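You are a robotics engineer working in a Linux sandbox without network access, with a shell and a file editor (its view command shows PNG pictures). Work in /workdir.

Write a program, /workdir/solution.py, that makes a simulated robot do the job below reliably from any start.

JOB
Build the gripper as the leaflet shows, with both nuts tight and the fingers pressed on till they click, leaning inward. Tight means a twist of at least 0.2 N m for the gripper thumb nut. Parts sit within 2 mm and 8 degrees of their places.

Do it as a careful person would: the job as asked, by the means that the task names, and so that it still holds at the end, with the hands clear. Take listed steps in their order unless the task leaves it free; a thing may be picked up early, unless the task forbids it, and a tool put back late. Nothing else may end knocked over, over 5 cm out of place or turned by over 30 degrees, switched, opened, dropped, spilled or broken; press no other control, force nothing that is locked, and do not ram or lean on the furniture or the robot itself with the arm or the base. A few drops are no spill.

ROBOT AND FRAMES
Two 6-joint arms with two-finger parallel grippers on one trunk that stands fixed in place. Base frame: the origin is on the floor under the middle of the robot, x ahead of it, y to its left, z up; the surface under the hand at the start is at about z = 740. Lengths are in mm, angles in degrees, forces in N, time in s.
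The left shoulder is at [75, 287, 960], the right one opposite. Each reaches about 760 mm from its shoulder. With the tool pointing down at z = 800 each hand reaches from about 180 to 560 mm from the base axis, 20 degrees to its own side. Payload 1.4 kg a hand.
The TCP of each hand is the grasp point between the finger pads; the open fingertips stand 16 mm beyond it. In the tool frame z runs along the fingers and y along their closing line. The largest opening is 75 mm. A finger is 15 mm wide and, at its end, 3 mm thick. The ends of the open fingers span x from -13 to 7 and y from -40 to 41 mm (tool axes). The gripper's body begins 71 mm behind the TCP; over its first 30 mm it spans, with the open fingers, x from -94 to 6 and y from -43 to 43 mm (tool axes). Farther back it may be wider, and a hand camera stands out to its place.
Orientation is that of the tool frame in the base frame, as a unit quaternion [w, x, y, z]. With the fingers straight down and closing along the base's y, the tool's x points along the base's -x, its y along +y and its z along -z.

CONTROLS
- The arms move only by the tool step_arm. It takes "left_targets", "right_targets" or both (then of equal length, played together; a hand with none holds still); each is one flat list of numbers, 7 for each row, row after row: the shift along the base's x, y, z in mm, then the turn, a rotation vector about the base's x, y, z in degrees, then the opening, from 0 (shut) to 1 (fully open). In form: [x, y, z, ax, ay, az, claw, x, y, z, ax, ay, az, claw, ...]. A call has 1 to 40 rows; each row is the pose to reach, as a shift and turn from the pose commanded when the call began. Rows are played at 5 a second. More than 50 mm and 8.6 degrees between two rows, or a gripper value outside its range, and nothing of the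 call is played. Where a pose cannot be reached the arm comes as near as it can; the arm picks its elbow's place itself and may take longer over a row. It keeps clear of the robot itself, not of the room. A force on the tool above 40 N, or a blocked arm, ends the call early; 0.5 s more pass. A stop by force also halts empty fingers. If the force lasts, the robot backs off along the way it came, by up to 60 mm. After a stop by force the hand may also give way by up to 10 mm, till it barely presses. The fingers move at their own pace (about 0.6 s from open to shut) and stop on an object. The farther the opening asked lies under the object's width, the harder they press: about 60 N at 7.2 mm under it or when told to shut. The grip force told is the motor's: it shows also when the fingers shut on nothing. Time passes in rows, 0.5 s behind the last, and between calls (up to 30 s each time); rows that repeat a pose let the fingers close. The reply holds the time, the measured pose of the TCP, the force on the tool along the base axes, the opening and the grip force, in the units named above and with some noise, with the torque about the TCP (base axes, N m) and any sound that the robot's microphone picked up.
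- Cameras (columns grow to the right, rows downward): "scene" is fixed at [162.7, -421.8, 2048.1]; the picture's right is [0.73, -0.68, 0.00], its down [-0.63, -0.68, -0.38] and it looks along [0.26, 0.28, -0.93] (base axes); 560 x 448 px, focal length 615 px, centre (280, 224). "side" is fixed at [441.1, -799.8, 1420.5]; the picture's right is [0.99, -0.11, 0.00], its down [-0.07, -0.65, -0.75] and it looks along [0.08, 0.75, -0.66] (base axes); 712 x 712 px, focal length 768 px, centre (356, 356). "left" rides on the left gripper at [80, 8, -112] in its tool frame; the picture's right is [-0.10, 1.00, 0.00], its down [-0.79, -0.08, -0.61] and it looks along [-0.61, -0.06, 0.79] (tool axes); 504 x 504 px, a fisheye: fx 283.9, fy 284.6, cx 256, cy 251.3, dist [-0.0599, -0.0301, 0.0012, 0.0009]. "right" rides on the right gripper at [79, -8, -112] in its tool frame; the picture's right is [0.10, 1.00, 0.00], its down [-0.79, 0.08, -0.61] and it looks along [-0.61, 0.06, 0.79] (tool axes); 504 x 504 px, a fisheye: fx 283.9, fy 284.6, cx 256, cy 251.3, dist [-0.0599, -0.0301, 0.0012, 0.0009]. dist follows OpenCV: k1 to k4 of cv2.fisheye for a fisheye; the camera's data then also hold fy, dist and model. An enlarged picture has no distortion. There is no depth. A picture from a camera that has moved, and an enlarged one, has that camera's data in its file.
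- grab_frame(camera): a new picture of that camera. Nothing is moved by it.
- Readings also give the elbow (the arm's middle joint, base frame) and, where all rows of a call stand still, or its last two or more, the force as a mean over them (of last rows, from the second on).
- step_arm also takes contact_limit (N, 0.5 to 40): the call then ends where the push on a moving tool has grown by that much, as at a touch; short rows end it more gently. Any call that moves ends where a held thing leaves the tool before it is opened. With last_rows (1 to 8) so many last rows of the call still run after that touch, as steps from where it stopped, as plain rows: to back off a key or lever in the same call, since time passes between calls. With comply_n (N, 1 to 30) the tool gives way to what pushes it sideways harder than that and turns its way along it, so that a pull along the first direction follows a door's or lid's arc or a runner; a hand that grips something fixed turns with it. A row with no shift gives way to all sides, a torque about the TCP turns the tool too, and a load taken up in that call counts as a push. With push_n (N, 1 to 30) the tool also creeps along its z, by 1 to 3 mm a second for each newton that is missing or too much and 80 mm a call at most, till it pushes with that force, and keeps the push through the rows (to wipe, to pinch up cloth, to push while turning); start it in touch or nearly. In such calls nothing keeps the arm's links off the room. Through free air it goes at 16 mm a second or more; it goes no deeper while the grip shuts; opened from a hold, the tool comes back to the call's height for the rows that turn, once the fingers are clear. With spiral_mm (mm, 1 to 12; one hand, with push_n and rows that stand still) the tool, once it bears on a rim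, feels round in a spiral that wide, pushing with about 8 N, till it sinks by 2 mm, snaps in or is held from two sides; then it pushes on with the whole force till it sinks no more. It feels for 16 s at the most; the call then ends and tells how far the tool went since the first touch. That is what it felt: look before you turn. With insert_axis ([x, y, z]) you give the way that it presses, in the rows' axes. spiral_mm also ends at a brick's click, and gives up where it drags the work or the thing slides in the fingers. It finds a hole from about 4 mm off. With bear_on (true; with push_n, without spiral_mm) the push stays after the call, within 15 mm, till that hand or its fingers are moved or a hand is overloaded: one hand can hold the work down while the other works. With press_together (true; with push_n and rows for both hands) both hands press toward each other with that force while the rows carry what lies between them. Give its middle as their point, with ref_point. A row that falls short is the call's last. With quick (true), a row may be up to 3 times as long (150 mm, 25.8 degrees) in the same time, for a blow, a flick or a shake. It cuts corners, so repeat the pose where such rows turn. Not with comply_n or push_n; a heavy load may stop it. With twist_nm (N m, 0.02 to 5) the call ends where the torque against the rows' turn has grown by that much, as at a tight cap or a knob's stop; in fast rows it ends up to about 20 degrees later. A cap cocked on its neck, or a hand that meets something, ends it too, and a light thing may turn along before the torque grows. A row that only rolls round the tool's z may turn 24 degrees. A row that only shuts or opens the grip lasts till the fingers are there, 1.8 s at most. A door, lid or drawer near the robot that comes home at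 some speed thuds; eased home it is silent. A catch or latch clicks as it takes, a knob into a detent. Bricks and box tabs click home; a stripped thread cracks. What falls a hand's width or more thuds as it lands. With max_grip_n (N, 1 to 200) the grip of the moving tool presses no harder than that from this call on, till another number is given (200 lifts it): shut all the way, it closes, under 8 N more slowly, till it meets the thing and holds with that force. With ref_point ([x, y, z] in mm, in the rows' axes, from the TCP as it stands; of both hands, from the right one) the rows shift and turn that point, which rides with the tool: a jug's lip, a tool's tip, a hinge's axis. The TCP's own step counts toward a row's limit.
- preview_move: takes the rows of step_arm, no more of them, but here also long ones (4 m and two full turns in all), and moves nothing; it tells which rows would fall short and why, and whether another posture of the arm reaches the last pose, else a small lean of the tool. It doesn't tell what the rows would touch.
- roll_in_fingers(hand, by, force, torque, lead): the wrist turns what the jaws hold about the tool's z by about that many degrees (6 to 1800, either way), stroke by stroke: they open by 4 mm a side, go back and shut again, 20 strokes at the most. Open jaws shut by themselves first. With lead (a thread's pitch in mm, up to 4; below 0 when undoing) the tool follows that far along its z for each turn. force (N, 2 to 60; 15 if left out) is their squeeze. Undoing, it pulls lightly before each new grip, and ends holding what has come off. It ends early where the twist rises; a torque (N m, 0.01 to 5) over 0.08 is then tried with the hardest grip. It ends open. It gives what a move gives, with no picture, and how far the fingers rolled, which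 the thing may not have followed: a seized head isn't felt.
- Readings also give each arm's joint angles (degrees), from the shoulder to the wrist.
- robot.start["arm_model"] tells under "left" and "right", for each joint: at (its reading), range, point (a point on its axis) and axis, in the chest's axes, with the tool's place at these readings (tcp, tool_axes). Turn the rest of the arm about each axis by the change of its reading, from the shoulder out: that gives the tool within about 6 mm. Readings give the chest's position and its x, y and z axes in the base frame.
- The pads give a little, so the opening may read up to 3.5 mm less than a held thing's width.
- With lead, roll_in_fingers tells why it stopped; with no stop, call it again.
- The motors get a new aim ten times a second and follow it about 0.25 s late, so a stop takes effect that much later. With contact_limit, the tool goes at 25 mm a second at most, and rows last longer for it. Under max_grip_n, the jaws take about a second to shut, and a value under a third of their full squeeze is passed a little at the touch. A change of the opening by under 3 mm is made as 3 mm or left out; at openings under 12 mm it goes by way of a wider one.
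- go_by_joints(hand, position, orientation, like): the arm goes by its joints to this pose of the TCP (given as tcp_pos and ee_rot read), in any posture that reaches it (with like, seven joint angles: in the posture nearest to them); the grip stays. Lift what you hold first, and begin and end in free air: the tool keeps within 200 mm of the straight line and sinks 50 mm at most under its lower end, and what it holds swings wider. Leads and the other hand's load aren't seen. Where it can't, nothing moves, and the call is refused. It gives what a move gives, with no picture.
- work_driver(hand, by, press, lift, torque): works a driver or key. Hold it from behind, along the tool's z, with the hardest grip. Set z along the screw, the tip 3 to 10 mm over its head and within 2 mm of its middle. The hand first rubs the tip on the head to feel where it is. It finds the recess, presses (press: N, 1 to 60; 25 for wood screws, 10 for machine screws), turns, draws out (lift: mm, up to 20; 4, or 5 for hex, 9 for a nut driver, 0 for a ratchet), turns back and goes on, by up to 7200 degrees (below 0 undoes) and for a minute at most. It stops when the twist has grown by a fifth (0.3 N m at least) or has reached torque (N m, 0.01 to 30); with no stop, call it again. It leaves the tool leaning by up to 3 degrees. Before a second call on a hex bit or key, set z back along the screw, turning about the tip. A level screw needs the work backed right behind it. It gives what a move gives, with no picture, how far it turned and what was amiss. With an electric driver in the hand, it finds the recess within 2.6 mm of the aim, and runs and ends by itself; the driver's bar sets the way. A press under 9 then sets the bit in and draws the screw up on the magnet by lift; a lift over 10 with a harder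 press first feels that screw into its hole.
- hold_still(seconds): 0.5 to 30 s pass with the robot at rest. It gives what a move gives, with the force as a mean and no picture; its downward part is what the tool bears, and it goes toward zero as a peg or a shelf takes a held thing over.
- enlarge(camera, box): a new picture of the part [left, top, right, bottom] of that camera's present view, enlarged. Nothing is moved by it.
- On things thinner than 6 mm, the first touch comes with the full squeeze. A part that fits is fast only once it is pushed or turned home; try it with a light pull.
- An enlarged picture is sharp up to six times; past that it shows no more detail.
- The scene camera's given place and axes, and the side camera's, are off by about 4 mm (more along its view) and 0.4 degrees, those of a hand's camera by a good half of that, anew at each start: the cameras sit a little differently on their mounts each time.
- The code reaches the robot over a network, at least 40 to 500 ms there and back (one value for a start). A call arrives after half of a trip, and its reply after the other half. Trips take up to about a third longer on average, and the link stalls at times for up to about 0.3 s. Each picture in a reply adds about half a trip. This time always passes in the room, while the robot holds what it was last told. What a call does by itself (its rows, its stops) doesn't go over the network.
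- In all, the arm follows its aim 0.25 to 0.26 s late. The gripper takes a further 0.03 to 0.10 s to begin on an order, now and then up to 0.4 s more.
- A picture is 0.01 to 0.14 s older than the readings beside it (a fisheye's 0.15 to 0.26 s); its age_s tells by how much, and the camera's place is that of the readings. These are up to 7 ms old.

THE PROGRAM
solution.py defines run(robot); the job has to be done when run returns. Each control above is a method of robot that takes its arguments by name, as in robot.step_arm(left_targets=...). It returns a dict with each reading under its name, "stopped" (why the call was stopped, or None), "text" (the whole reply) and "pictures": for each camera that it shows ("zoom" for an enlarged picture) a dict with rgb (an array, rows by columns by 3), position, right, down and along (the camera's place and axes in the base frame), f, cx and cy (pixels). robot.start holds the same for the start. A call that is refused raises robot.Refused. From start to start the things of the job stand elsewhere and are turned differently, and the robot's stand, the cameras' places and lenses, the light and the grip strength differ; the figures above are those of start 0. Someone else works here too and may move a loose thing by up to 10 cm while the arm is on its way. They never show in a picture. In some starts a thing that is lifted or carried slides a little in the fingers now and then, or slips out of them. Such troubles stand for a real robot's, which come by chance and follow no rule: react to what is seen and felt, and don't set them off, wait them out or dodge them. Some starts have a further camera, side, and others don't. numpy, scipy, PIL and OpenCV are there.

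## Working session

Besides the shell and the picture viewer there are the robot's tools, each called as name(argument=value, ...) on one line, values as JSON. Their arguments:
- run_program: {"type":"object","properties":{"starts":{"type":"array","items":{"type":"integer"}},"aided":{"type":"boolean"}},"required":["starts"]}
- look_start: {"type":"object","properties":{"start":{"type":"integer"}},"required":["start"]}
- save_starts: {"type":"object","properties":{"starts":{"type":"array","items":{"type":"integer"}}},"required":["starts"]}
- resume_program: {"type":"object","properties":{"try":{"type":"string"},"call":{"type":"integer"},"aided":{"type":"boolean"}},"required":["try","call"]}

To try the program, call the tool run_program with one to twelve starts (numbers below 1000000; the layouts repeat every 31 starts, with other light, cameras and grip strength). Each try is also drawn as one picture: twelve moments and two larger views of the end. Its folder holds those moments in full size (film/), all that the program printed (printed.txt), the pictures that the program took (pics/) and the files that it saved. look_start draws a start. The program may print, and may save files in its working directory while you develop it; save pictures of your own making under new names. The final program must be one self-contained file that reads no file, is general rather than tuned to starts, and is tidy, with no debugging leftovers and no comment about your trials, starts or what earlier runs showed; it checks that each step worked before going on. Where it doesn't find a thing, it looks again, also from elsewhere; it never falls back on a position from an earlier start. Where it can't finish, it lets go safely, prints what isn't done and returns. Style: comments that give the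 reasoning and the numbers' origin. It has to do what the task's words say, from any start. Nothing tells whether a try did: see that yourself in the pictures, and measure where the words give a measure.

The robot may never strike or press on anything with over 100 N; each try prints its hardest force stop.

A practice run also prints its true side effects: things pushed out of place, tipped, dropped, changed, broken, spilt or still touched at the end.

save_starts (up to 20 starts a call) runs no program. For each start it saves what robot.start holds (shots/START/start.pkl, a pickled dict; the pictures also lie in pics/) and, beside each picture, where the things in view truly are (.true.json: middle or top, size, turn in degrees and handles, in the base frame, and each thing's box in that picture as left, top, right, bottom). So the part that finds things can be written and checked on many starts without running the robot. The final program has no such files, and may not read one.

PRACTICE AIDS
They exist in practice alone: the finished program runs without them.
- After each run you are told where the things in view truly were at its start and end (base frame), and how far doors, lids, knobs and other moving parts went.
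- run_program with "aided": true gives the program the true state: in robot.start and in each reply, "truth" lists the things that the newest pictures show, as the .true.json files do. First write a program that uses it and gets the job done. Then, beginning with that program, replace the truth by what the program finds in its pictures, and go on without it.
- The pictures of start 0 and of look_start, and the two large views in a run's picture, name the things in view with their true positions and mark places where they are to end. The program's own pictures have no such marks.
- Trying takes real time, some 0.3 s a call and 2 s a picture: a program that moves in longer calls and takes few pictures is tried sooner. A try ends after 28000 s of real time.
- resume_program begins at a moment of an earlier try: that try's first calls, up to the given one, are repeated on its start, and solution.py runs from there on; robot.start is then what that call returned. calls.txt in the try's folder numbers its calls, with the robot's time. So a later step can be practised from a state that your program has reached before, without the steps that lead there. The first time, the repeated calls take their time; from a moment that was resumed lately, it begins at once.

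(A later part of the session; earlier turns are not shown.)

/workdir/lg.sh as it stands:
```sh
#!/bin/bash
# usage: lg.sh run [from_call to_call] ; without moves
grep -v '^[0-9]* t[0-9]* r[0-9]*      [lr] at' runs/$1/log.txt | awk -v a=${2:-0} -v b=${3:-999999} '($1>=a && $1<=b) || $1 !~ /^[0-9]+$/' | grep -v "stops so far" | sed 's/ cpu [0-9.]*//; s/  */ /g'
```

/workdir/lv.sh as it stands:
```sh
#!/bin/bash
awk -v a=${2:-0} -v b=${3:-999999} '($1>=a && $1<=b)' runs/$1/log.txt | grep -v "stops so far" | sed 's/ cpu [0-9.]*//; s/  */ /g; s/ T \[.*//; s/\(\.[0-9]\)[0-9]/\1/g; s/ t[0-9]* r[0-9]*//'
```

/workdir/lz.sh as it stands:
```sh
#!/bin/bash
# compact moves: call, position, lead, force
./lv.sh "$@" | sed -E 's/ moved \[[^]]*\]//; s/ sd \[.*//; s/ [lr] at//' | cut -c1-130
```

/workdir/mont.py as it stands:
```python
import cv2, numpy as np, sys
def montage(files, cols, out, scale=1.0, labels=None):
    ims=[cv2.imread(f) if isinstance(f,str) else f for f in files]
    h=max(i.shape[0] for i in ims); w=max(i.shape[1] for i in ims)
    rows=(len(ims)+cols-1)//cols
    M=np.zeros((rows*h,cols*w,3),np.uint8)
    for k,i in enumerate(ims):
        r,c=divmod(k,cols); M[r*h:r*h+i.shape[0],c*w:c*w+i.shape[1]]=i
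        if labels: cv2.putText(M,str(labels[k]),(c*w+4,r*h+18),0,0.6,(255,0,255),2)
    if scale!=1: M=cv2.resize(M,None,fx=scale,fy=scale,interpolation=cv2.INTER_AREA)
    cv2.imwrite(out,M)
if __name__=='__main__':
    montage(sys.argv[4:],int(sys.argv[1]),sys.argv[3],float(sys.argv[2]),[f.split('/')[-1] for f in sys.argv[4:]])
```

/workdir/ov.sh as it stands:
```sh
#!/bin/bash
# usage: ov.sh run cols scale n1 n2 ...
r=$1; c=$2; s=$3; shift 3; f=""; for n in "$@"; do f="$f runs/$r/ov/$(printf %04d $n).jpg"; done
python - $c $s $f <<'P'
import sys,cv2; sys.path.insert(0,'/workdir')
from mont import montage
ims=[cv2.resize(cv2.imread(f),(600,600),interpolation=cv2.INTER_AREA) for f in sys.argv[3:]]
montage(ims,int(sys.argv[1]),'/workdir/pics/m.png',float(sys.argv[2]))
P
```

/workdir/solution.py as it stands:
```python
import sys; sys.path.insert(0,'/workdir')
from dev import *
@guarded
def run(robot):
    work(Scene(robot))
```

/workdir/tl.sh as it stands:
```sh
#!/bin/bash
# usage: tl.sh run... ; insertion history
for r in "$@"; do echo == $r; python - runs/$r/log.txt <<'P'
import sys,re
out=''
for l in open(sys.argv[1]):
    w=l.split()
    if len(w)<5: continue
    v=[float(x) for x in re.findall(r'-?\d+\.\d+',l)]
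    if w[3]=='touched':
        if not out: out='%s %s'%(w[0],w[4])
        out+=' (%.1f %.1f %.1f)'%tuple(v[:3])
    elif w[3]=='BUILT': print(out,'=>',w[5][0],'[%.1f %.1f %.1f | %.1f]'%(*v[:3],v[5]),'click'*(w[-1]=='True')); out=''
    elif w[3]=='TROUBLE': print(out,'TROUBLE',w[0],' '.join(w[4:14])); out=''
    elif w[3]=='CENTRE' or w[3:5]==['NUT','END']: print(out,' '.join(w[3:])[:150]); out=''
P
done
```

```bash
cd /workdir; ./lz.sh 030_start996 692 790 | grep -v ' m[0-9]* '
```

```text
693 [318.4 27.8 846.7] aim+ [0.8 -1.9 -1.8] lead [0.1 0.2 -3.6] p 0.0 w 11.2 F [-0.9 2.1 0.4]
694 [318.5 27.8 846.6] aim+ [0.1 -0.1 -1.5] lead [0.0 0.3 -5.0] p 0.0 w 11.2 F [-2.3 1.2 1.9]
695 [319.0 27.3 844.8] aim+ [-0.0 -0.1 -1.5] lead [-0.3 0.7 -4.7] p 1.2 w 11.2 F [-1.0 0.0 0.8]
696 [319.0 27.4 844.6] aim+ [-0.2 0.0 -1.5] lead [-0.5 0.7 -6.0] p 0.0 w 11.2 F [-1.5 -0.3 1.7]
697 [319.1 27.4 844.5] aim+ [-0.2 0.0 -1.5] lead [-0.9 0.7 -7.4] p 1.0 w 11.2 F [-2.1 0.2 1.8]
698 [319.1 27.5 844.5] aim+ [-0.2 0.0 -1.5] lead [-0.9 0.9 -8.9] p 2.3 w 11.2 F [-0.2 0.3 2.7]
699 [319.3 27.3 844.2] aim+ [-0.2 0.0 -1.5] lead [-1.2 1.0 -10.2] p 3.8 w 11.2 F [-2.5 3.0 3.6]
700 [319.3 27.3 844.2] aim+ [-0.2 0.0 -1.5] lead [-1.3 1.2 -11.7] p 4.8 w 11.2 F [1.0 -0.5 5.4]
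701 [319.2 27.4 843.7] aim+ [-0.1 0.0 -1.5] lead [-1.4 1.3 -12.7] p 6.3 w 11.2 F [-0.7 0.3 5.7]
702 touched slider [0.3 0.1 9.5 -0.4 -0.4 -0.2]
703 [319.2 27.2 844.0] aim+ [1.2 -0.1 6.0] lead [-0.4 1.0 -6.9] p 6.8 w 11.2 F [-2.1 -0.5 3.7]
704 [318.9 27.1 844.0] aim+ [-2.9 1.6 -0.0] lead [-3.0 2.6 -7.2] p 2.0 w 11.2 F [1.8 -2.8 2.8]
705 [319.1 27.2 844.1] aim+ [1.0 2.0 -0.2] lead [-2.1 4.2 -7.4] p 2.3 w 11.2 F [-1.9 0.0 2.8]
706 [319.0 27.3 844.1] aim+ [-0.8 0.8 -0.3] lead [-3.2 5.1 -7.9] p 2.6 w 11.2 F [0.9 -2.2 3.0]
707 [319.0 27.4 844.1] aim+ [-1.5 0.4 -0.2] lead [-4.3 5.4 -8.0] p 2.9 w 11.2 F [0.5 -0.7 2.0]
708 [319.0 27.3 844.1] aim+ [1.0 -1.4 -1.7] lead [-3.4 4.3 -9.7] p 3.2 w 11.2 F [1.9 -2.0 3.1]
709 [319.0 27.5 844.0] aim+ [-0.1 0.0 -1.5] lead [-2.9 4.6 -11.0] p 4.7 w 11.2 F [1.5 -1.3 4.6]
710 [319.0 27.4 843.9] aim+ [-0.0 -0.0 -1.5] lead [-3.5 4.0 -12.4] p 6.0 w 11.2 F [-2.8 2.9 4.1]
711 touched slider [0.2 0.3 9.5 -0.5 -0.1 -0.1]
712 [319.1 27.3 844.1] aim+ [3.2 -3.0 5.4] lead [-0.7 1.1 -7.2] p 7.2 w 11.2 F [-1.1 -0.7 2.7]
713 [319.1 27.4 844.1] aim+ [-1.2 2.9 0.0] lead [-2.0 4.0 -7.2] p 2.0 w 11.2 F [-0.1 -0.9 4.0]
714 [318.9 27.5 844.1] aim+ [-0.3 1.1 -0.3] lead [-2.0 4.9 -7.5] p 2.3 w 11.2 F [-0.8 -0.4 3.0]
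715 [319.1 27.8 844.0] aim+ [0.0 1.2 -0.3] lead [-2.2 5.8 -7.7] p 2.6 w 11.2 F [-0.8 -1.1 3.6]
716 [319.0 27.9 844.0] aim+ [-0.5 1.0 -0.2] lead [-2.4 6.6 -7.8] p 2.8 w 11.2 F [-1.6 -0.1 3.3]
717 [318.6 28.6 843.9] aim+ [-0.3 1.1 -0.2] lead [-2.4 7.0 -8.1] p 2.7 w 11.2 F [-3.9 3.4 1.6]
718 [319.0 28.4 843.9] aim+ [1.2 -1.4 -1.7] lead [-1.5 6.1 -9.7] p 3.0 w 11.2 F [-3.6 3.8 2.7]
719 [318.9 28.4 843.8] aim+ [-0.1 0.0 -1.5] lead [-1.9 6.3 -11.3] p 4.2 w 11.2 F [-2.5 2.0 3.8]
720 [319.0 28.4 843.8] aim+ [-0.0 0.0 -1.5] lead [-2.2 6.4 -12.7] p 5.7 w 11.2 F [-2.7 2.0 4.0]
721 touched slider [0.2 0.7 9.3 -0.3 0.1 0.1]
722 [319.1 28.0 844.0] aim+ [1.8 -5.4 5.8] lead [-0.5 1.2 -7.2] p 7.2 w 11.2 F [-1.8 -0.1 3.0]
723 [319.2 28.0 844.1] aim+ [-0.5 -1.4 -0.2] lead [-0.9 -0.0 -7.5] p 2.0 w 11.2 F [-0.7 -0.2 3.4]
724 [319.2 28.1 844.0] aim+ [-0.7 -1.2 -0.2] lead [-1.1 -0.8 -7.6] p 2.3 w 11.2 F [-2.8 2.5 2.9]
725 [319.4 28.2 844.0] aim+ [-0.4 -1.2 -0.2] lead [-1.0 -1.5 -7.9] p 2.4 w 11.2 F [-1.9 3.0 2.4]
726 [319.2 28.0 844.0] aim+ [-0.5 -1.2 -0.2] lead [-1.3 -2.2 -8.2] p 2.7 w 11.2 F [0.4 0.7 3.2]
727 [318.9 27.6 844.1] aim+ [-0.5 -1.2 -0.2] lead [-1.7 -3.2 -8.6] p 3.0 w 11.2 F [-0.4 1.5 4.5]
728 [318.6 27.3 844.1] aim+ [-0.4 -1.2 -0.2] lead [-1.8 -4.3 -8.8] p 3.3 w 11.2 F [-2.4 4.2 3.5]
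729 [318.2 27.0 844.0] aim+ [-0.2 -1.3 -0.2] lead [-1.7 -5.2 -9.2] p 3.6 w 11.2 F [2.0 -0.5 5.5]
730 [318.0 26.7 844.1] aim+ [1.3 5.9 2.4] lead [-1.1 -0.4 -6.6] p 3.9 w 11.2 F [-3.6 4.0 2.5]
731 [317.9 26.7 844.0] aim+ [0.3 -0.3 -1.5] lead [-1.0 -0.7 -8.0] p 2.0 w 11.2 F [-1.1 1.9 3.2]
732 [318.2 26.8 844.1] aim+ [0.3 -0.2 -1.5] lead [-0.3 -0.5 -9.5] p 3.4 w 11.2 F [-1.5 1.5 4.1]
733 [318.2 26.8 844.0] aim+ [0.0 -0.2 -1.5] lead [-0.3 -0.9 -10.9] p 4.9 w 11.2 F [-2.8 2.8 3.9]
734 [318.3 26.8 843.9] aim+ [0.0 -0.1 -1.5] lead [-0.1 -0.7 -12.3] p 6.2 w 11.2 F [-1.6 2.0 4.9]
735 touched slider [0.0 0.1 9.4 -0.2 0.0 0.0]
736 [318.2 27.0 844.0] aim+ [-0.1 1.8 5.5] lead [-0.7 0.5 -7.3] p 7.5 w 11.2 F [-0.1 0.6 1.9]
737 [318.2 26.9 844.0] aim+ [1.3 0.3 -0.2] lead [0.1 0.3 -7.5] p 2.0 w 11.2 F [-0.9 0.9 3.3]
738 [318.5 27.1 844.0] aim+ [1.3 0.3 -0.2] lead [1.1 0.5 -7.7] p 2.2 w 11.2 F [-2.6 1.7 2.7]
739 [318.9 27.3 844.0] aim+ [1.3 0.1 -0.2] lead [2.1 0.6 -7.9] p 2.3 w 11.2 F [-0.5 -0.3 4.3]
740 [319.1 27.4 843.9] aim+ [1.3 -0.1 -0.2] lead [3.1 0.3 -8.1] p 2.4 w 11.2 F [-2.1 0.0 4.0]
741 [319.7 27.5 844.0] aim+ [1.0 -0.7 -0.2] lead [3.5 -0.2 -8.5] p 2.5 w 11.2 F [0.6 -3.5 5.0]
742 [319.7 27.6 843.9] aim+ [-1.0 -0.7 -1.5] lead [2.7 -0.9 -9.8] p 2.8 w 11.2 F [-2.4 1.8 5.1]
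743 [319.7 27.5 843.8] aim+ [-0.1 -0.2 -1.5] lead [2.6 -1.0 -11.2] p 4.2 w 11.2 F [-2.8 3.9 4.5]
744 [319.8 27.5 843.7] aim+ [-0.1 -0.1 -1.5] lead [2.4 -1.2 -12.6] p 5.5 w 11.2 F [-2.4 1.8 4.9]
745 touched slider [0.8 -0.0 9.3 -0.7 0.2 -0.5]
746 [319.8 27.2 843.9] aim+ [-2.8 2.1 5.9] lead [-0.2 0.7 -7.0] p 6.8 w 11.2 F [-0.8 1.0 2.8]
747 [319.6 27.3 844.0] aim+ [-2.9 1.3 0.0] lead [-2.7 2.0 -7.0] p 2.0 w 11.2 F [0.5 -0.2 3.2]
748 [319.6 27.5 844.0] aim+ [-1.3 0.0 -0.3] lead [-3.0 3.1 -7.4] p 2.3 w 11.2 F [3.7 -3.8 5.0]
749 [319.4 27.5 843.9] aim+ [-1.3 -0.0 -0.3] lead [-4.0 3.0 -7.5] p 2.6 w 11.2 F [-1.3 1.2 2.1]
750 [319.0 27.3 844.1] aim+ [-1.3 -0.0 -0.3] lead [-4.9 3.2 -8.0] p 2.8 w 11.2 F [1.9 -0.8 2.8]
751 [318.7 27.4 844.0] aim+ [-1.3 0.0 -0.2] lead [-5.7 3.1 -8.2] p 3.1 w 11.2 F [-0.1 1.4 3.4]
752 [318.6 27.3 844.0] aim+ [-1.3 0.0 -0.2] lead [-7.1 3.4 -8.5] p 3.4 w 11.2 F [1.4 -1.4 4.2]
753 [317.8 27.0 844.3] aim+ [-1.3 0.1 -0.2] lead [-7.5 3.7 -9.2] p 3.7 w 11.2 F [2.5 -2.5 3.2]
754 [318.0 26.8 844.4] aim+ [7.1 -3.0 2.5] lead [-1.3 0.8 -6.8] p 4.0 w 11.2 F [3.0 -2.6 2.5]
755 [317.8 26.8 844.3] aim+ [-0.4 0.2 -1.5] lead [-2.2 0.3 -8.1] p 2.0 w 11.2 F [0.6 -2.0 3.8]
756 [317.7 26.7 844.3] aim+ [-0.3 0.2 -1.5] lead [-2.5 0.4 -9.5] p 3.0 w 11.2 F [1.0 -0.2 3.5]
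757 [317.6 26.7 844.1] aim+ [-0.1 0.2 -1.5] lead [-2.5 0.7 -10.8] p 4.4 w 11.2 F [-0.4 1.6 4.4]
758 [317.6 26.8 843.9] aim+ [-0.1 0.1 -1.5] lead [-2.6 0.9 -12.1] p 5.4 w 11.2 F [0.4 0.2 6.6]
759 [317.7 26.6 843.8] aim+ [-0.0 0.0 -1.5] lead [-2.8 1.0 -13.6] p 6.5 w 11.2 F [-3.0 3.3 5.1]
760 touched slider [-0.3 0.2 9.3 -0.1 -0.1 0.9]
761 [318.0 26.8 844.0] aim+ [2.3 -0.1 6.5] lead [-1.0 0.3 -7.4] p 7.9 w 11.2 F [-0.6 2.4 2.0]
762 [318.1 27.1 843.9] aim+ [-1.0 2.6 -0.0] lead [-2.1 2.7 -7.5] p 2.0 w 11.2 F [-1.0 -0.9 3.1]
763 [318.3 27.3 844.0] aim+ [0.0 1.2 -0.3] lead [-2.1 3.7 -7.7] p 2.3 w 11.2 F [-1.8 0.6 2.6]
764 [318.6 27.5 843.9] aim+ [-0.0 1.2 -0.3] lead [-2.5 4.9 -8.0] p 2.4 w 11.2 F [-0.4 -1.6 4.1]
765 [318.4 27.7 844.0] aim+ [-0.1 1.2 -0.2] lead [-2.3 5.8 -8.4] p 2.7 w 11.2 F [-2.1 1.4 2.5]
766 [318.4 27.7 844.0] aim+ [-0.0 1.2 -0.2] lead [-2.4 7.0 -8.8] p 3.0 w 11.2 F [-2.4 0.4 3.3]
767 [318.7 28.2 844.1] aim+ [-0.0 1.2 -0.2] lead [-2.8 7.7 -8.9] p 3.3 w 11.2 F [-4.0 1.6 2.6]
768 [319.2 28.5 844.0] aim+ [0.2 1.5 -0.1] lead [-3.3 9.2 -9.0] p 3.6 w 11.2 F [-1.9 -0.6 3.1]
769 [319.5 28.1 844.1] aim+ [2.9 -8.5 2.2] lead [-0.7 1.7 -6.9] p 3.8 w 11.2 F [-0.4 0.5 2.4]
770 [319.2 28.1 843.9] aim+ [-1.7 2.3 -1.2] lead [-2.1 3.5 -7.8] p 2.0 w 11.2 F [-2.1 3.0 2.1]
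771 [319.4 28.2 844.0] aim+ [0.0 1.2 -1.4] lead [-2.5 4.8 -9.4] p 2.8 w 11.2 F [-0.1 -1.4 4.0]
772 [319.3 28.3 843.8] aim+ [-0.4 0.6 -1.5] lead [-2.6 5.4 -10.7] p 4.3 w 11.2 F [-1.8 0.9 4.1]
773 [319.3 28.3 843.7] aim+ [-0.2 0.4 -1.5] lead [-3.0 5.9 -11.9] p 5.7 w 11.2 F [-1.7 0.7 4.8]
774 touched slider [0.5 0.6 9.4 -0.5 0.4 0.0]
775 [319.4 27.9 844.0] aim+ [2.7 -5.0 5.1] lead [-0.3 1.1 -7.2] p 6.8 w 11.2 F [-2.1 0.2 2.8]
776 [319.7 28.1 844.1] aim+ [-0.8 -1.5 -0.2] lead [0.1 0.7 -7.5] p 2.0 w 11.2 F [-0.8 2.4 0.7]
777 [319.5 28.1 843.9] aim+ [-0.5 -1.3 -0.3] lead [-0.8 -0.8 -7.6] p 2.3 w 11.2 F [1.3 -1.8 3.6]
778 [319.1 28.0 844.0] aim+ [-0.4 -1.3 -0.2] lead [-0.3 -1.5 -8.0] p 2.4 w 11.2 F [-0.3 0.4 3.6]
779 [318.9 27.9 844.0] aim+ [-0.3 -1.3 -0.2] lead [-0.4 -2.7 -8.2] p 2.7 w 11.2 F [-0.8 2.1 3.5]
780 [318.9 27.6 844.0] aim+ [0.0 -1.3 -0.2] lead [-0.4 -3.9 -8.4] p 3.0 w 11.2 F [-1.9 3.5 3.6]
781 [318.9 27.0 844.3] aim+ [-0.2 -1.3 -0.2] lead [-0.7 -4.5 -9.2] p 3.2 w 11.2 F [1.0 1.0 3.6]
782 [318.7 26.7 844.4] aim+ [-0.6 -1.2 -0.2] lead [-1.1 -5.5 -9.4] p 3.5 w 11.2 F [-0.5 2.7 3.7]
783 [318.4 26.6 844.4] aim+ [0.7 6.2 2.6] lead [-1.1 -0.4 -6.7] p 3.8 w 11.2 F [-2.3 2.5 2.6]
784 [318.5 26.6 844.5] aim+ [-0.9 -1.8 -1.4] lead [-1.5 -1.6 -8.3] p 2.0 w 11.2 F [-2.2 2.7 2.6]
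785 [318.5 26.7 844.3] aim+ [-0.2 -1.1 -1.4] lead [-1.4 -2.5 -9.6] p 3.5 w 11.2 F [-2.0 3.4 3.5]
786 [318.4 26.7 844.2] aim+ [-0.1 -0.9 -1.5] lead [-1.4 -3.2 -11.0] p 4.8 w 11.2 F [0.6 0.6 5.2]
787 [318.4 26.6 844.2] aim+ [-0.0 -0.6 -1.5] lead [-1.6 -3.9 -12.5] p 6.0 w 11.2 F [-0.2 1.3 3.8]
788 touched slider [0.2 -0.0 9.5 -0.2 -0.2 0.4]
789 [318.5 26.5 844.4] aim+ [1.0 4.9 5.6] lead [-1.0 0.2 -7.2] p 7.5 w 11.2 F [-0.3 0.2 3.1]
790 [318.4 26.4 844.4] aim+ [0.3 1.7 3.6] lead [-1.6 1.2 -3.8] p 2.0 w 11.2 F [0.8 -0.8 2.6]
```

```bash
cd /workdir; grep -l "spiral\|push_n" runs/*/solution.py src_bak*/*.py *.py 2>/dev/null; grep -l "spiral" runs/*/log.txt runs/*/printed.txt 2>/dev/null; grep -h "spiral" runs/*/log.txt runs/*/printed.txt 2>/dev/null | head -30; ls runs
```

```text
runs/008_start11/solution.py
runs/008_start38/solution.py
runs/016_start0/solution.py
runs/017_start0/solution.py
runs/016_start0/log.txt
820 t912 r73 PUSH 5 {'spiral_mm': 4} moved [0.09 0.90 -3.04 0.36 -0.02 0.14] F [-5.0, -2.7, 6.6] None ["right joints allow a turn about the tool's z of: [170.0, -70.0]", 'the right tool went since the first touch: [0.2, 0.1, -1.8]']
001_start0
004_start0
005_start0
005_start11
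005_start3
005_start8
006_start11
006_start40
007_start11
007_start38
008_start11
008_start38
009_start0
009_start11
009_start38
009_start5
010_start0
011_start0
012_start0
013_start0
014_start0
015_start0
015_start11
015_start5
016_start0
017_start0
018_start0
019_start0
020_start0
020_start11
020_start5
021_start5
022_start5
023_start0
023_start11
023_start5
023_start8
024_start1
024_start107
024_start150
024_start2
024_start215
024_start23
024_start267
024_start306
024_start34
024_start68
025_start992
025_start993
025_start994
025_start995
026_start0
027_start0
028_start1002
028_start996
029_start0
029_start1002
029_start993
029_start996
030_start1002
030_start996
```

```bash
cd /workdir; ./tl.sh 025_start992 025_start993 025_start994 025_start995 028_start1002 028_start996 | cut -c1-330
```

```text
== 025_start992
184 servo (0.2 1.1 5.2) (0.2 1.2 5.3) (0.3 1.0 5.2) (0.4 0.8 5.1) (0.5 0.8 5.4) (0.5 0.4 5.2) (0.6 0.6 5.2) (0.7 0.5 5.4) (0.7 0.6 5.3) (0.8 0.2 5.2) (0.4 0.7 5.3) (0.6 0.6 5.4) (0.6 0.5 5.2) (0.6 0.5 5.2) (0.5 0.3 5.0) TROUBLE 415 the servo doesn't go in
546 servo (0.5 -0.8 -0.3) => T [-0.1 0.0 0.0 | -0.4] 
628 spacer (0.2 0.6 1.1) => T [-0.4 -0.0 0.1 | 0.0] 
707 spacer (0.7 -0.1 0.0) => T [0.1 -0.1 0.0 | -0.1] 
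822 frame (0.6 -0.8 19.1) (0.8 -0.9 14.6) (0.3 0.2 1.5) => T [-0.0 -0.1 0.1 | -0.1] 
902 pinion (0.5 -0.7 0.1) => T [0.2 -0.3 0.1 | 0.0] 
968 slider (-0.0 0.8 0.1) => T [-0.0 0.3 -0.1 | -0.1] 
1045 slider (0.6 -0.5 -0.4) => T [0.1 -0.0 0.0 | -0.0] 
1110 cover (-0.1 0.8 22.1) (1.0 2.0 20.8) (0.7 1.7 20.8) (-0.1 1.7 20.1) (0.3 1.1 20.2) (0.2 -0.9 7.8) (0.5 -0.9 8.2) (0.5 -0.8 7.9) (0.3 -0.7 8.2) (0.5 -0.9 8.2) (-2.2 1.7 20.8) (0.3 2.5 20.4) (0.5 1.9 20.2) (1.0 1.0 20.1) (0.6 -1.1 8.2) TROUBLE 1285 the cover doesn't go in
1374 cover (-1.1 0.8 19.2) (0.7 -0.0 3.2) => T [-0.1 -0.1 0.0 | -0.1] 
1466 nut (-0.2 0.2 0.0) NUT END [-0.01 0.00 -6.92] 2184.11 body [316.87 -2.80] 89.03
1661 nut (-0.5 -0.5 -1.2) NUT END [-0.26 -0.45 -7.14] 2209.95 body [321.62 -20.46] 63.04
 TROUBLE 1785 neither hand can take the body
 TROUBLE 1803 neither hand can take the body
 TROUBLE 1822 neither hand can take the body
 TROUBLE 1841 neither hand can take the body
 TROUBLE 1860 neither hand can take the body
 TROUBLE 1879 neither hand can take the body
== 025_start993
176 servo (-0.0 0.2 2.4) => T [0.2 0.1 0.0 | -0.2] 
256 spacer (0.5 0.3 0.3) => T [0.2 0.2 0.0 | -0.0] 
334 spacer (0.6 -0.3 0.1) => T [0.2 -0.1 0.1 | -0.0] 
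449 frame (0.1 -0.4 35.1) (-0.4 -0.8 35.2) (-0.4 -0.8 34.2) (-0.4 -0.6 14.9) (-0.3 0.7 1.4) => T [0.1 -0.1 0.1 | 0.1] 
560 pinion (0.7 -0.5 0.0) => T [-0.0 -0.2 0.0 | 0.1] 
626 slider (2.0 0.1 9.5) (1.7 -0.1 9.4) (1.1 -0.3 9.0) (-0.1 -0.3 9.1) (-0.7 0.5 -0.2) => T [0.0 0.4 -0.1 | -0.3] 
723 slider (0.4 -0.2 -0.4) => T [0.2 0.2 -0.0 | -0.1] 
 TROUBLE 742 the right arm was stopped: stopped in row 3 (right
 TROUBLE 774 the cover isn't where it was
893 cover (-0.1 -1.3 7.4) (0.5 -1.3 1.3) => T [0.2 -0.3 -0.0 | 0.0] 
 TROUBLE 918 the nut isn't where it was
997 nut (0.5 -0.2 1.2) NUT END [1.75 0.04 -9.99] 2228.72 body [318.34 -16.47] 76.74
 TROUBLE 1132 the nut isn't where it was
 TROUBLE 1166 the nut isn't where it was
1233 nut (-2.1 -1.9 4.9) (0.3 -0.5 -0.8) NUT END [-0.03 -0.29 -8.06] 2187.95 body [317.20 -16.23] 69.52
1480 finger (-0.5 -1.1 0.4) => T [0.0 -0.6 -0.2 | -0.5] click
1609 finger (-1.4 -1.4 12.8) (-1.4 -1.1 12.9) (-1.3 -1.0 12.8) (-0.1 0.3 0.3) => T [0.1 -0.3 0.1 | 0.2] click
1712 tip (-1.6 -0.4 17.8) (-1.4 -0.5 17.9) (-1.0 -0.6 18.3) (-0.5 -0.6 17.8) (-0.1 -0.6 18.1) (-0.6 -1.2 17.9) (-0.5 -0.8 17.8) (-1.3 -3.3 18.9) (-0.8 -3.1 18.8) (-0.3 -2.5 18.8) (0.1 -0.4 -0.2) => T [-0.1 0.1 -0.0 | 0.3] 
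1977 tip (0.3 0.0 -0.4) => T [-0.3 0.2 0.0 | 0.1] 
 CENTRE -3.74 [array([ 14.37, -0.6 , 111.55]), array([-14.14, 0.06, 111.6 ])]
 CENTRE -0.61 [array([ 17.39, -0.59, 111.57]), array([-17.39, -0.02, 111.51])]
== 025_start994
 TROUBLE 2 the left arm was stopped: stopped in row 5 (left
198 servo (0.3 -0.2 1.6) => T [-0.5 0.8 -0.1 | 0.3] 
282 spacer (0.1 0.2 0.5) => T [-0.1 0.1 -0.0 | 0.1] 
359 spacer (0.1 0.1 0.3) => T [-0.2 -0.4 0.1 | 0.0] 
 TROUBLE 390 the left arm was stopped: stopped in row 1 (left
479 frame (0.1 -0.1 0.3) => T [0.1 0.2 -0.1 | -0.3] 
545 pinion (1.3 -0.9 -1.2) => T [0.1 -0.1 0.0 | -0.1] 
620 slider (0.8 0.3 0.6) => T [0.6 -0.0 0.0 | -0.1] 
680 slider (0.7 0.4 8.3) (0.5 1.6 2.6) => T [-0.2 -0.1 -0.0 | 0.4] 
811 cover (1.1 1.0 5.6) (0.8 0.6 3.1) => T [0.4 0.3 0.1 | -0.2] 
885 nut (2.2 1.5 5.5) (0.1 0.2 -0.3) NUT END [0.06 0.22 -7.66] 2181.34 body [305.94 7.57] 92.18
1080 nut (0.9 0.1 4.2) (0.4 -0.2 0.1) NUT END [-0.04 -0.09 -7.39] 2194.38 body [306.58 6.83] 90.07
 TROUBLE 1244 something is in the right hand's way
1391 finger (1.1 0.7 2.5) => T [0.0 2.1 0.4 | 0.5] click
1569 finger (0.5 0.2 0.6) => T [0.3 0.2 0.1 | 0.5] click
1637 tip (1.4 1.1 13.6) => T [0.0 -1.1 0.0 | 0.0] 
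1714 tip (0.9 -1.1 20.6) (1.4 -0.7 20.6) (1.5 -0.5 21.6) (1.5 0.8 20.6) (1.7 1.2 20.1) (0.7 -0.6 20.4) (0.8 0.1 20.1) (1.0 1.0 19.5) (1.6 1.3 19.4) (1.4 1.1 19.2) (0.9 0.5 18.9) (1.4 -1.7 20.7) (1.6 -0.7 18.9) (1.9 0.8 18.4) (2.8 -0.1 18.3) TROUBLE 1885 the tip doesn't go in
1986 tip (0.6 0.8 20.6) (0.5 4.7 1.7) => T [0.4 -1.4 -0.0 | -0.2] 
 CENTRE -1.86 [array([ 17.19, -0.6 , 112.68]), array([-15.09, -0.72, 111.67])]
 CENTRE 0.43 [array([ 19.22, -0.51, 112.62]), array([-17.64, -0.66, 111.67])]
== 025_start995
188 servo (0.1 -0.8 2.0) => T [-0.0 0.5 -0.0 | -0.2] 
276 spacer (0.3 -0.4 -0.4) => T [0.0 -0.1 0.0 | 0.1] 
 TROUBLE 361 the spacer isn't seen in the jaws
483 spacer (0.3 -0.1 0.5) => T [0.3 -0.1 0.1 | -0.0] 
613 frame (-0.0 0.1 0.2) => T [-0.0 -0.2 0.1 | 0.1] 
676 pinion (-0.4 -0.0 -0.1) => T [-0.4 0.0 -0.1 | -0.2] 
743 slider (-0.0 0.9 9.9) (-0.5 -0.4 8.5) (-0.5 -1.5 -0.2) => T [-0.3 -0.6 0.2 | -0.3] 
842 slider (0.5 2.8 5.8) (0.5 4.2 3.9) => T [-0.3 -2.2 6.7 | 1.5] 
 => T [-0.3 -1.0 8.2 | 1.1] 
929 slider (0.6 -0.9 -0.9) => T [0.1 -0.3 0.1 | -0.0] 
 TROUBLE 998 the jaws didn't get down beside the cover
 TROUBLE 1044 the jaws didn't get down beside the cover
 TROUBLE 1087 the jaws didn't get down beside the cover
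1172 cover (-0.0 0.2 6.0) (-0.2 -0.7 0.3) => T [-0.1 -0.3 -0.1 | -0.2] 
1237 nut (0.3 -0.4 0.6) NUT END [0.03 -0.04 -6.90] 2198.45 body [320.27 2.24] 91.58
1430 nut (-0.5 -0.5 -0.2) NUT END [-0.20 -0.25 -6.72] 2211.67 body [321.63 -0.01] 88.31
 TROUBLE 1595 something is in the right hand's way
 TROUBLE 1847 the finger doesn't come to lie as planned
 TROUBLE 2026 it slipped out of the fingers
 TROUBLE 2284 the finger doesn't come to lie as planned
 TROUBLE 2530 the finger doesn't come to lie as planned
 TROUBLE 2783 the finger doesn't come to lie as planned
== 028_start1002
 TROUBLE 91 the jaws didn't get down beside the body
 TROUBLE 171 the jaws didn't get down beside the body
321 servo (-0.2 -0.0 0.3) => T [-0.0 0.3 -0.1 | -0.3] 
394 spacer (0.9 -0.1 0.2) => T [0.1 -0.2 0.0 | 0.0] 
462 spacer (-0.4 -0.8 -0.7) => T [-0.3 0.2 -0.0 | 0.1] 
566 frame (-0.3 0.8 36.2) (-0.1 0.2 0.4) => T [0.0 -0.0 0.0 | -0.1] 
643 pinion (-0.1 0.4 8.4) (1.6 -1.2 -1.0) => T [0.3 -0.4 0.1 | -0.1] 
719 slider (0.4 -0.2 -0.3) => T [-0.4 0.3 -0.0 | -0.2] 
780 slider (1.0 -0.1 0.4) => T [0.6 0.2 -0.1 | -0.9] 
 TROUBLE 872 the right arm was stopped: stopped in row 1 (right
 TROUBLE 925 the right arm was stopped: stopped in row 1 (right
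 TROUBLE 983 the right arm was stopped: stopped in row 1 (right
 TROUBLE 1035 the right arm was stopped: stopped in row 1 (right
 TROUBLE 1090 something is in the right hand's way
 TROUBLE 1144 something is in the right hand's way
== 028_start996
170 servo (0.8 3.1 3.2) => T [0.0 0.6 -0.1 | -0.2] 
245 spacer (-0.4 0.4 0.2) => T [0.1 0.1 -0.0 | 0.0] 
 TROUBLE 274 the jaws didn't get down beside the spacer
365 spacer (0.3 -0.4 1.2) => T [-0.0 -0.2 0.0 | 0.1] 
 TROUBLE 398 the jaws didn't get down beside the frame
 TROUBLE 444 the jaws didn't get down beside the frame
 TROUBLE 492 the jaws didn't get down beside the frame
 TROUBLE 541 the jaws didn't get down beside the frame
 TROUBLE 590 the jaws didn't get down beside the frame
 TROUBLE 636 the jaws didn't get down beside the frame
```

```bash
cd /workdir; ./lg.sh 030_start996 2395 2503 | cut -c1-170
```

```text
2402 t1980 r2839 m610 slider +0 held q 0.68 n 196 d [-0.06 0.07 -0.09 0.27 0.16 0.06] sd [0.09 0.13 0.31] sw -0.5%
2402 t1980 r2839 m611 body +6 q 0.37 n 347 d [0.34 -0.86 -0.45 -0.03 -0.03 -0.06] sd [0.20 0.20 0.21] sw -0.1%
2402 t1980 r2839 m612 frame +0 q 0.75 n 148 d [-0.08 -0.16 -0.32 -0.06 0.01 -0.09] sd [0.10 0.11 0.15] sw 0.1%
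2402 t1980 r2839 touched slider [0.18 0.21 -1.70 0.97 0.36 -0.15]
2409 t1987 r2849 m613 body +7 q 0.55 n 378 d [-0.15 0.84 0.03 0.10 0.02 0.05] sd [0.16 0.17 0.23] sw -0.1%
2409 t1987 r2849 m614 slider +0 q 0.73 n 234 d [-0.03 0.36 -0.06 -0.16 0.13 -0.19] sd [0.16 0.19 0.64] sw -1.0%
2409 t1987 r2849 m615 slider +0 NONE d [0.00 0.00 0.00 0.00 0.00 0.00] sd [0.17 0.20 0.36] sw -0.2%
2410 t1987 r2851 m616 slider +0 q 0.69 n 222 d [-0.02 0.19 -0.02 0.13 -0.04 -0.18] sd [0.10 0.12 0.38] sw -0.7%
2410 t1987 r2851 BUILT slider True [-0.16 0.44 0.02 -0.04 0.07 -0.36] False
2410 t1987 r2851 CHECKPOINT 2410 step 8 cover 1
2410 t1987 r2854 PLAN cover right cost 26.45 width 21.50 goal None tilt 6.99 7.00
2413 t2003 r2866 m617 cover +0 q 0.74 n 322 d [-0.39 2.03 0.12 -0.01 -0.21 0.03] sd [0.14 0.14 0.25] sw -0.2%
2418 t2006 r2871 m618 cover +0 q 0.75 n 292 d [-0.01 0.14 0.21 -0.11 -0.13 -0.00] sd [0.12 0.13 0.19] sw -0.2%
2431 t2017 r2884 m619 cover +0 held q 0.68 n 220 d [0.22 -0.32 2.13 -1.22 -9.22 -0.53] sd [0.13 0.14 0.24] sw 0.2%
2433 t2023 r2892 m620 cover +0 held q 0.64 n 223 d [-0.06 -0.74 -3.55 -6.43 0.45 0.02] sd [0.15 0.11 0.29] sw 0.0%
2456 t2041 r2913 m621 cover +0 q 0.75 n 251 d [0.88 0.45 0.45 0.05 0.33 0.63] sd [0.14 0.14 0.25] sw -0.1%
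2456 t2041 r2913 PLAN cover right cost 0.96 width 58.00 goal 0 tilt 0.01 0.30
2458 t2044 r2916 m622 cover +0 q 0.73 n 316 d [0.19 0.72 -1.28 0.03 0.04 0.06] sd [0.15 0.12 0.24] sw -0.1%
2462 t2046 r2920 m623 cover +0 q 0.72 n 314 d [0.38 0.01 -0.18 -0.02 0.00 0.01] sd [0.14 0.11 0.20] sw -0.1%
2478 t2059 r2934 m624 cover +0 held q 0.73 n 316 d [0.29 -0.01 0.24 -0.13 -0.10 0.15] sd [0.14 0.10 0.23] sw -0.0%
2478 t2059 r2934 CHECKPOINT 2478 held cover
2480 t2066 r2941 m625 body +7 q 0.58 n 322 d [2.90 -3.09 2.18 -0.06 -0.37 0.00] sd [0.24 0.25 0.44] sw -0.1%
2480 t2066 r2942 m626 slider +0 q 0.63 n 294 d [0.29 0.09 0.01 0.28 0.17 0.05] sd [0.22 0.25 0.50] sw -0.5%
2480 t2066 r2942 m627 slider +0 q 0.41 n 213 d [-0.08 -0.13 -0.06 -0.08 0.08 0.16] sd [0.17 0.23 0.42] sw -0.2%
2481 t2066 r2943 m628 cover +0 held q 0.81 n 316 d [0.03 0.01 -0.09 -0.01 0.09 0.01] sd [0.08 0.10 0.17] sw 0.1%
2486 t2070 r2949 m629 cover +0 held q 0.77 n 316 d [0.01 -0.03 -0.07 0.08 -0.12 0.01] sd [0.07 0.08 0.13] sw 0.1%
2486 t2070 r2949 m630 body +7 q 0.56 n 159 d [0.32 0.50 -0.07 0.12 0.31 -0.01] sd [0.16 0.14 0.27] sw -0.1%
2491 t2073 r2955 m631 cover +0 held q 0.77 n 316 d [0.00 -0.00 -0.03 0.04 -0.08 0.01] sd [0.06 0.07 0.12] sw 0.2%
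2491 t2073 r2955 m632 body +7 q 0.58 n 138 d [0.54 0.03 -0.04 0.04 -0.06 -0.06] sd [0.13 0.13 0.22] sw -0.1%
2502 t2081 r2975 m633 cover +0 held q 0.78 n 294 d [0.02 0.01 -0.15 -0.02 -0.12 -0.00] sd [0.08 0.14 0.22] sw 0.2%
2502 t2081 r2975 m634 body +7 q 0.61 n 122 d [0.04 0.16 -0.28 0.00 0.06 -0.21] sd [0.14 0.13 0.20] sw -0.1%
2502 t2081 r2975 touched cover [1.25 0.62 19.46 0.37 -0.67 0.43]
```

```bash
cd /workdir; ./ov.sh 030_start996 3 0.8 610 611 613 615 625 634; ./lg.sh 030_start996 2020 2395 | grep -E "BUILT|PLAN|CHECK|NONE|q 0.[345]" | cut -c1-150
```

```text
2082 t1710 r2470 m514 body +6 q 0.54 n 376 d [-0.04 -0.09 -0.03 -0.01 0.03 -0.00] sd [0.16 0.17 0.21] sw -0.2%
2083 t1710 r2471 BUILT slider True [-0.03 -1.84 0.50 0.08 0.83 0.37] False
2083 t1710 r2471 CHECKPOINT 2083 step 7 slider 2
2083 t1710 r2471 PLAN slider left cost 0.12 width 12.00 goal 0 tilt 0.06 0.59
2090 t1718 r2476 m518 slider +0 q 0.57 n 406 d [-0.42 -0.39 -0.13 -0.03 0.06 0.07] sd [0.11 0.13 0.24] sw -0.0%
2104 t1730 r2484 m519 slider +0 held q 0.52 n 383 d [0.31 -0.12 0.12 -0.21 -0.65 -0.12] sd [0.10 0.17 0.35] sw -0.4%
2104 t1730 r2484 CHECKPOINT 2104 held slider
2106 t1735 r2489 m520 body +6 q 0.58 n 395 d [0.89 -1.10 0.36 -0.15 -0.13 0.03] sd [0.18 0.19 0.27] sw -0.1%
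2106 t1735 r2489 m521 slider +0 q 0.59 n 345 d [0.32 -0.53 0.11 -0.08 -0.17 0.18] sd [0.17 0.18 0.47] sw 0.1%
2107 t1735 r2490 m522 slider +0 held q 0.58 n 386 d [-0.02 0.01 0.04 0.07 0.04 0.03] sd [0.08 0.12 0.24] sw -0.5%
2114 t1741 r2495 m523 slider +0 held q 0.59 n 385 d [-0.02 0.01 -0.00 -0.01 0.00 0.03] sd [0.07 0.10 0.19] sw -0.5%
2114 t1741 r2495 m524 body +6 q 0.53 n 394 d [-1.20 0.78 -1.43 0.22 0.25 -0.03] sd [0.19 0.21 0.23] sw -0.1%
2122 t1747 r2500 m526 slider +0 held q 0.59 n 390 d [-0.02 0.01 0.00 0.02 0.02 0.02] sd [0.06 0.09 0.17] sw -0.6%
2122 t1747 r2500 m527 body +6 q 0.45 n 334 d [0.50 -0.49 0.71 -0.11 -0.07 -0.01] sd [0.15 0.16 0.19] sw -0.1%
2135 t1757 r2512 m529 slider +0 held q 0.59 n 377 d [-0.09 0.08 0.05 0.07 0.11 0.12] sd [0.09 0.16 0.31] sw -0.5%
2135 t1757 r2512 m530 body +6 q 0.50 n 354 d [0.06 -0.52 0.04 0.01 0.07 -0.04] sd [0.19 0.20 0.19] sw -0.1%
2145 t1764 r2524 m532 slider +0 held q 0.59 n 374 d [-0.06 0.04 0.10 0.11 0.16 0.03] sd [0.09 0.16 0.31] sw -0.6%
2145 t1764 r2524 m533 body +6 q 0.52 n 358 d [-0.06 -0.26 -0.09 0.07 0.08 0.02] sd [0.19 0.20 0.16] sw -0.1%
2163 t1778 r2549 m536 body +6 q 0.39 n 319 d [0.05 0.08 0.06 -0.04 -0.03 0.10] sd [0.20 0.21 0.19] sw -0.1%
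2170 t1784 r2557 m538 body +7 q 0.53 n 487 d [-1.09 0.17 -0.25 0.08 0.07 -0.06] sd [0.16 0.17 0.22] sw -0.1%
2170 t1784 r2558 m540 slider +0 q 0.57 n 328 d [-0.20 -0.91 0.32 0.04 -0.01 -0.06] sd [0.14 0.17 0.39] sw -0.2%
2171 t1784 r2559 BUILT slider True [-0.48 4.80 -0.05 -0.09 0.45 0.42] False
2173 t1791 r2563 m544 slider +0 q 0.59 n 331 d [-0.04 -0.33 -0.52 0.01 -0.38 -0.10] sd [0.15 0.25 0.35] sw -0.4%
2174 t1791 r2564 BUILT slider True [-0.44 4.58 -0.00 -0.07 0.31 0.36] False
2196 t1814 r2582 m549 slider +0 held q 0.57 n 397 d [-0.01 0.00 0.05 0.07 -0.11 0.08] sd [0.08 0.12 0.23] sw -0.3%
2198 t1816 r2585 m550 body +6 q 0.59 n 394 d [0.72 -0.23 0.30 -0.05 -0.10 0.04] sd [0.17 0.19 0.25] sw -0.1%
2199 t1816 r2586 m552 slider +0 held q 0.56 n 394 d [-0.01 -0.00 0.02 0.02 -0.08 0.02] sd [0.07 0.10 0.19] sw -0.3%
2208 t1824 r2592 m553 slider +0 held q 0.59 n 390 d [-0.02 0.01 0.03 0.03 -0.13 -0.00] sd [0.06 0.09 0.16] sw -0.3%
2208 t1824 r2592 m554 body +6 q 0.48 n 365 d [0.13 0.39 0.18 0.02 -0.02 0.02] sd [0.19 0.20 0.22] sw -0.1%
2212 t1826 r2595 m556 slider +0 held q 0.58 n 391 d [-0.01 0.01 0.01 0.00 -0.09 -0.02] sd [0.05 0.08 0.15] sw -0.2%
2212 t1826 r2595 m557 body +6 q 0.51 n 343 d [-0.20 0.04 0.01 0.01 0.03 -0.01] sd [0.13 0.15 0.18] sw -0.1%
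2223 t1834 r2606 m559 slider +0 held q 0.59 n 390 d [0.03 0.06 0.10 0.09 -0.14 -0.09] sd [0.09 0.16 0.31] sw -0.2%
2223 t1834 r2606 m560 body +6 q 0.52 n 366 d [-0.22 0.08 -0.18 0.01 0.02 -0.06] sd [0.19 0.20 0.18] sw -0.1%
2232 t1841 r2616 m562 slider +0 held q 0.59 n 391 d [0.01 0.01 0.05 0.07 -0.11 -0.06] sd [0.09 0.16 0.31] sw -0.2%
2232 t1841 r2616 m563 body +6 q 0.51 n 391 d [-0.51 0.25 -0.09 0.04 0.03 0.01] sd [0.19 0.20 0.16] sw -0.1%
2246 t1852 r2631 m566 body +6 q 0.51 n 370 d [-0.17 -0.07 0.02 0.02 0.02 -0.12] sd [0.19 0.20 0.17] sw -0.1%
2261 t1863 r2647 m569 body +6 q 0.50 n 368 d [-0.10 -0.43 0.01 0.00 0.03 -0.09] sd [0.19 0.20 0.16] sw -0.1%
2268 t1868 r2655 m572 body +6 q 0.50 n 356 d [-0.17 -0.22 -0.00 -0.01 0.02 0.02] sd [0.19 0.20 0.15] sw -0.1%
2282 t1878 r2673 m575 body +6 q 0.50 n 364 d [-0.11 0.06 0.00 -0.02 -0.02 -0.04] sd [0.19 0.20 0.16] sw -0.1%
2302 t1894 r2701 m578 body +6 q 0.52 n 342 d [0.26 0.11 0.08 0.00 -0.03 -0.02] sd [0.20 0.21 0.19] sw -0.1%
2309 t1899 r2707 m580 body +7 q 0.59 n 468 d [-0.37 0.07 0.07 0.00 0.02 -0.02] sd [0.16 0.17 0.22] sw -0.1%
2310 t1899 r2709 BUILT slider True [-0.11 2.92 -0.01 -0.02 0.37 -0.20] False
2313 t1906 r2718 BUILT slider True [-0.00 2.88 -0.12 -0.05 0.31 -0.21] False
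2335 t1929 r2739 m591 slider +0 held q 0.59 n 390 d [0.01 -0.07 -0.11 -0.39 -0.18 0.25] sd [0.08 0.12 0.23] sw -0.5%
2337 t1932 r2743 m592 body +6 q 0.58 n 268 d [-4.12 0.44 0.12 -0.02 -0.11 0.13] sd [0.18 0.19 0.25] sw -0.1%
2337 t1932 r2743 m593 slider +0 q 0.50 n 125 d [-0.35 -0.31 0.04 -0.08 -0.01 0.08] sd [0.14 0.16 0.35] sw -0.2%
2345 t1937 r2751 m596 body +6 NONE d [0.00 0.00 0.00 0.00 0.00 0.00] sd [0.52 0.60 0.42] sw -0.1%
2349 t1940 r2755 m599 body +6 q 0.39 n 313 d [0.39 -0.04 0.20 0.00 -0.13 0.01] sd [0.16 0.17 0.22] sw -0.1%
2364 t1951 r2774 m602 body +6 q 0.40 n 307 d [0.50 -0.29 -0.32 -0.03 -0.10 -0.00] sd [0.19 0.20 0.21] sw -0.1%
2372 t1957 r2786 m605 body +6 q 0.39 n 319 d [0.32 -0.13 -0.07 -0.01 -0.05 0.07] sd [0.19 0.19 0.18] sw -0.1%
2383 t1965 r2805 m608 body +6 q 0.37 n 316 d [0.39 0.22 0.05 0.05 -0.01 0.12] sd [0.19 0.20 0.17] sw -0.1%
```

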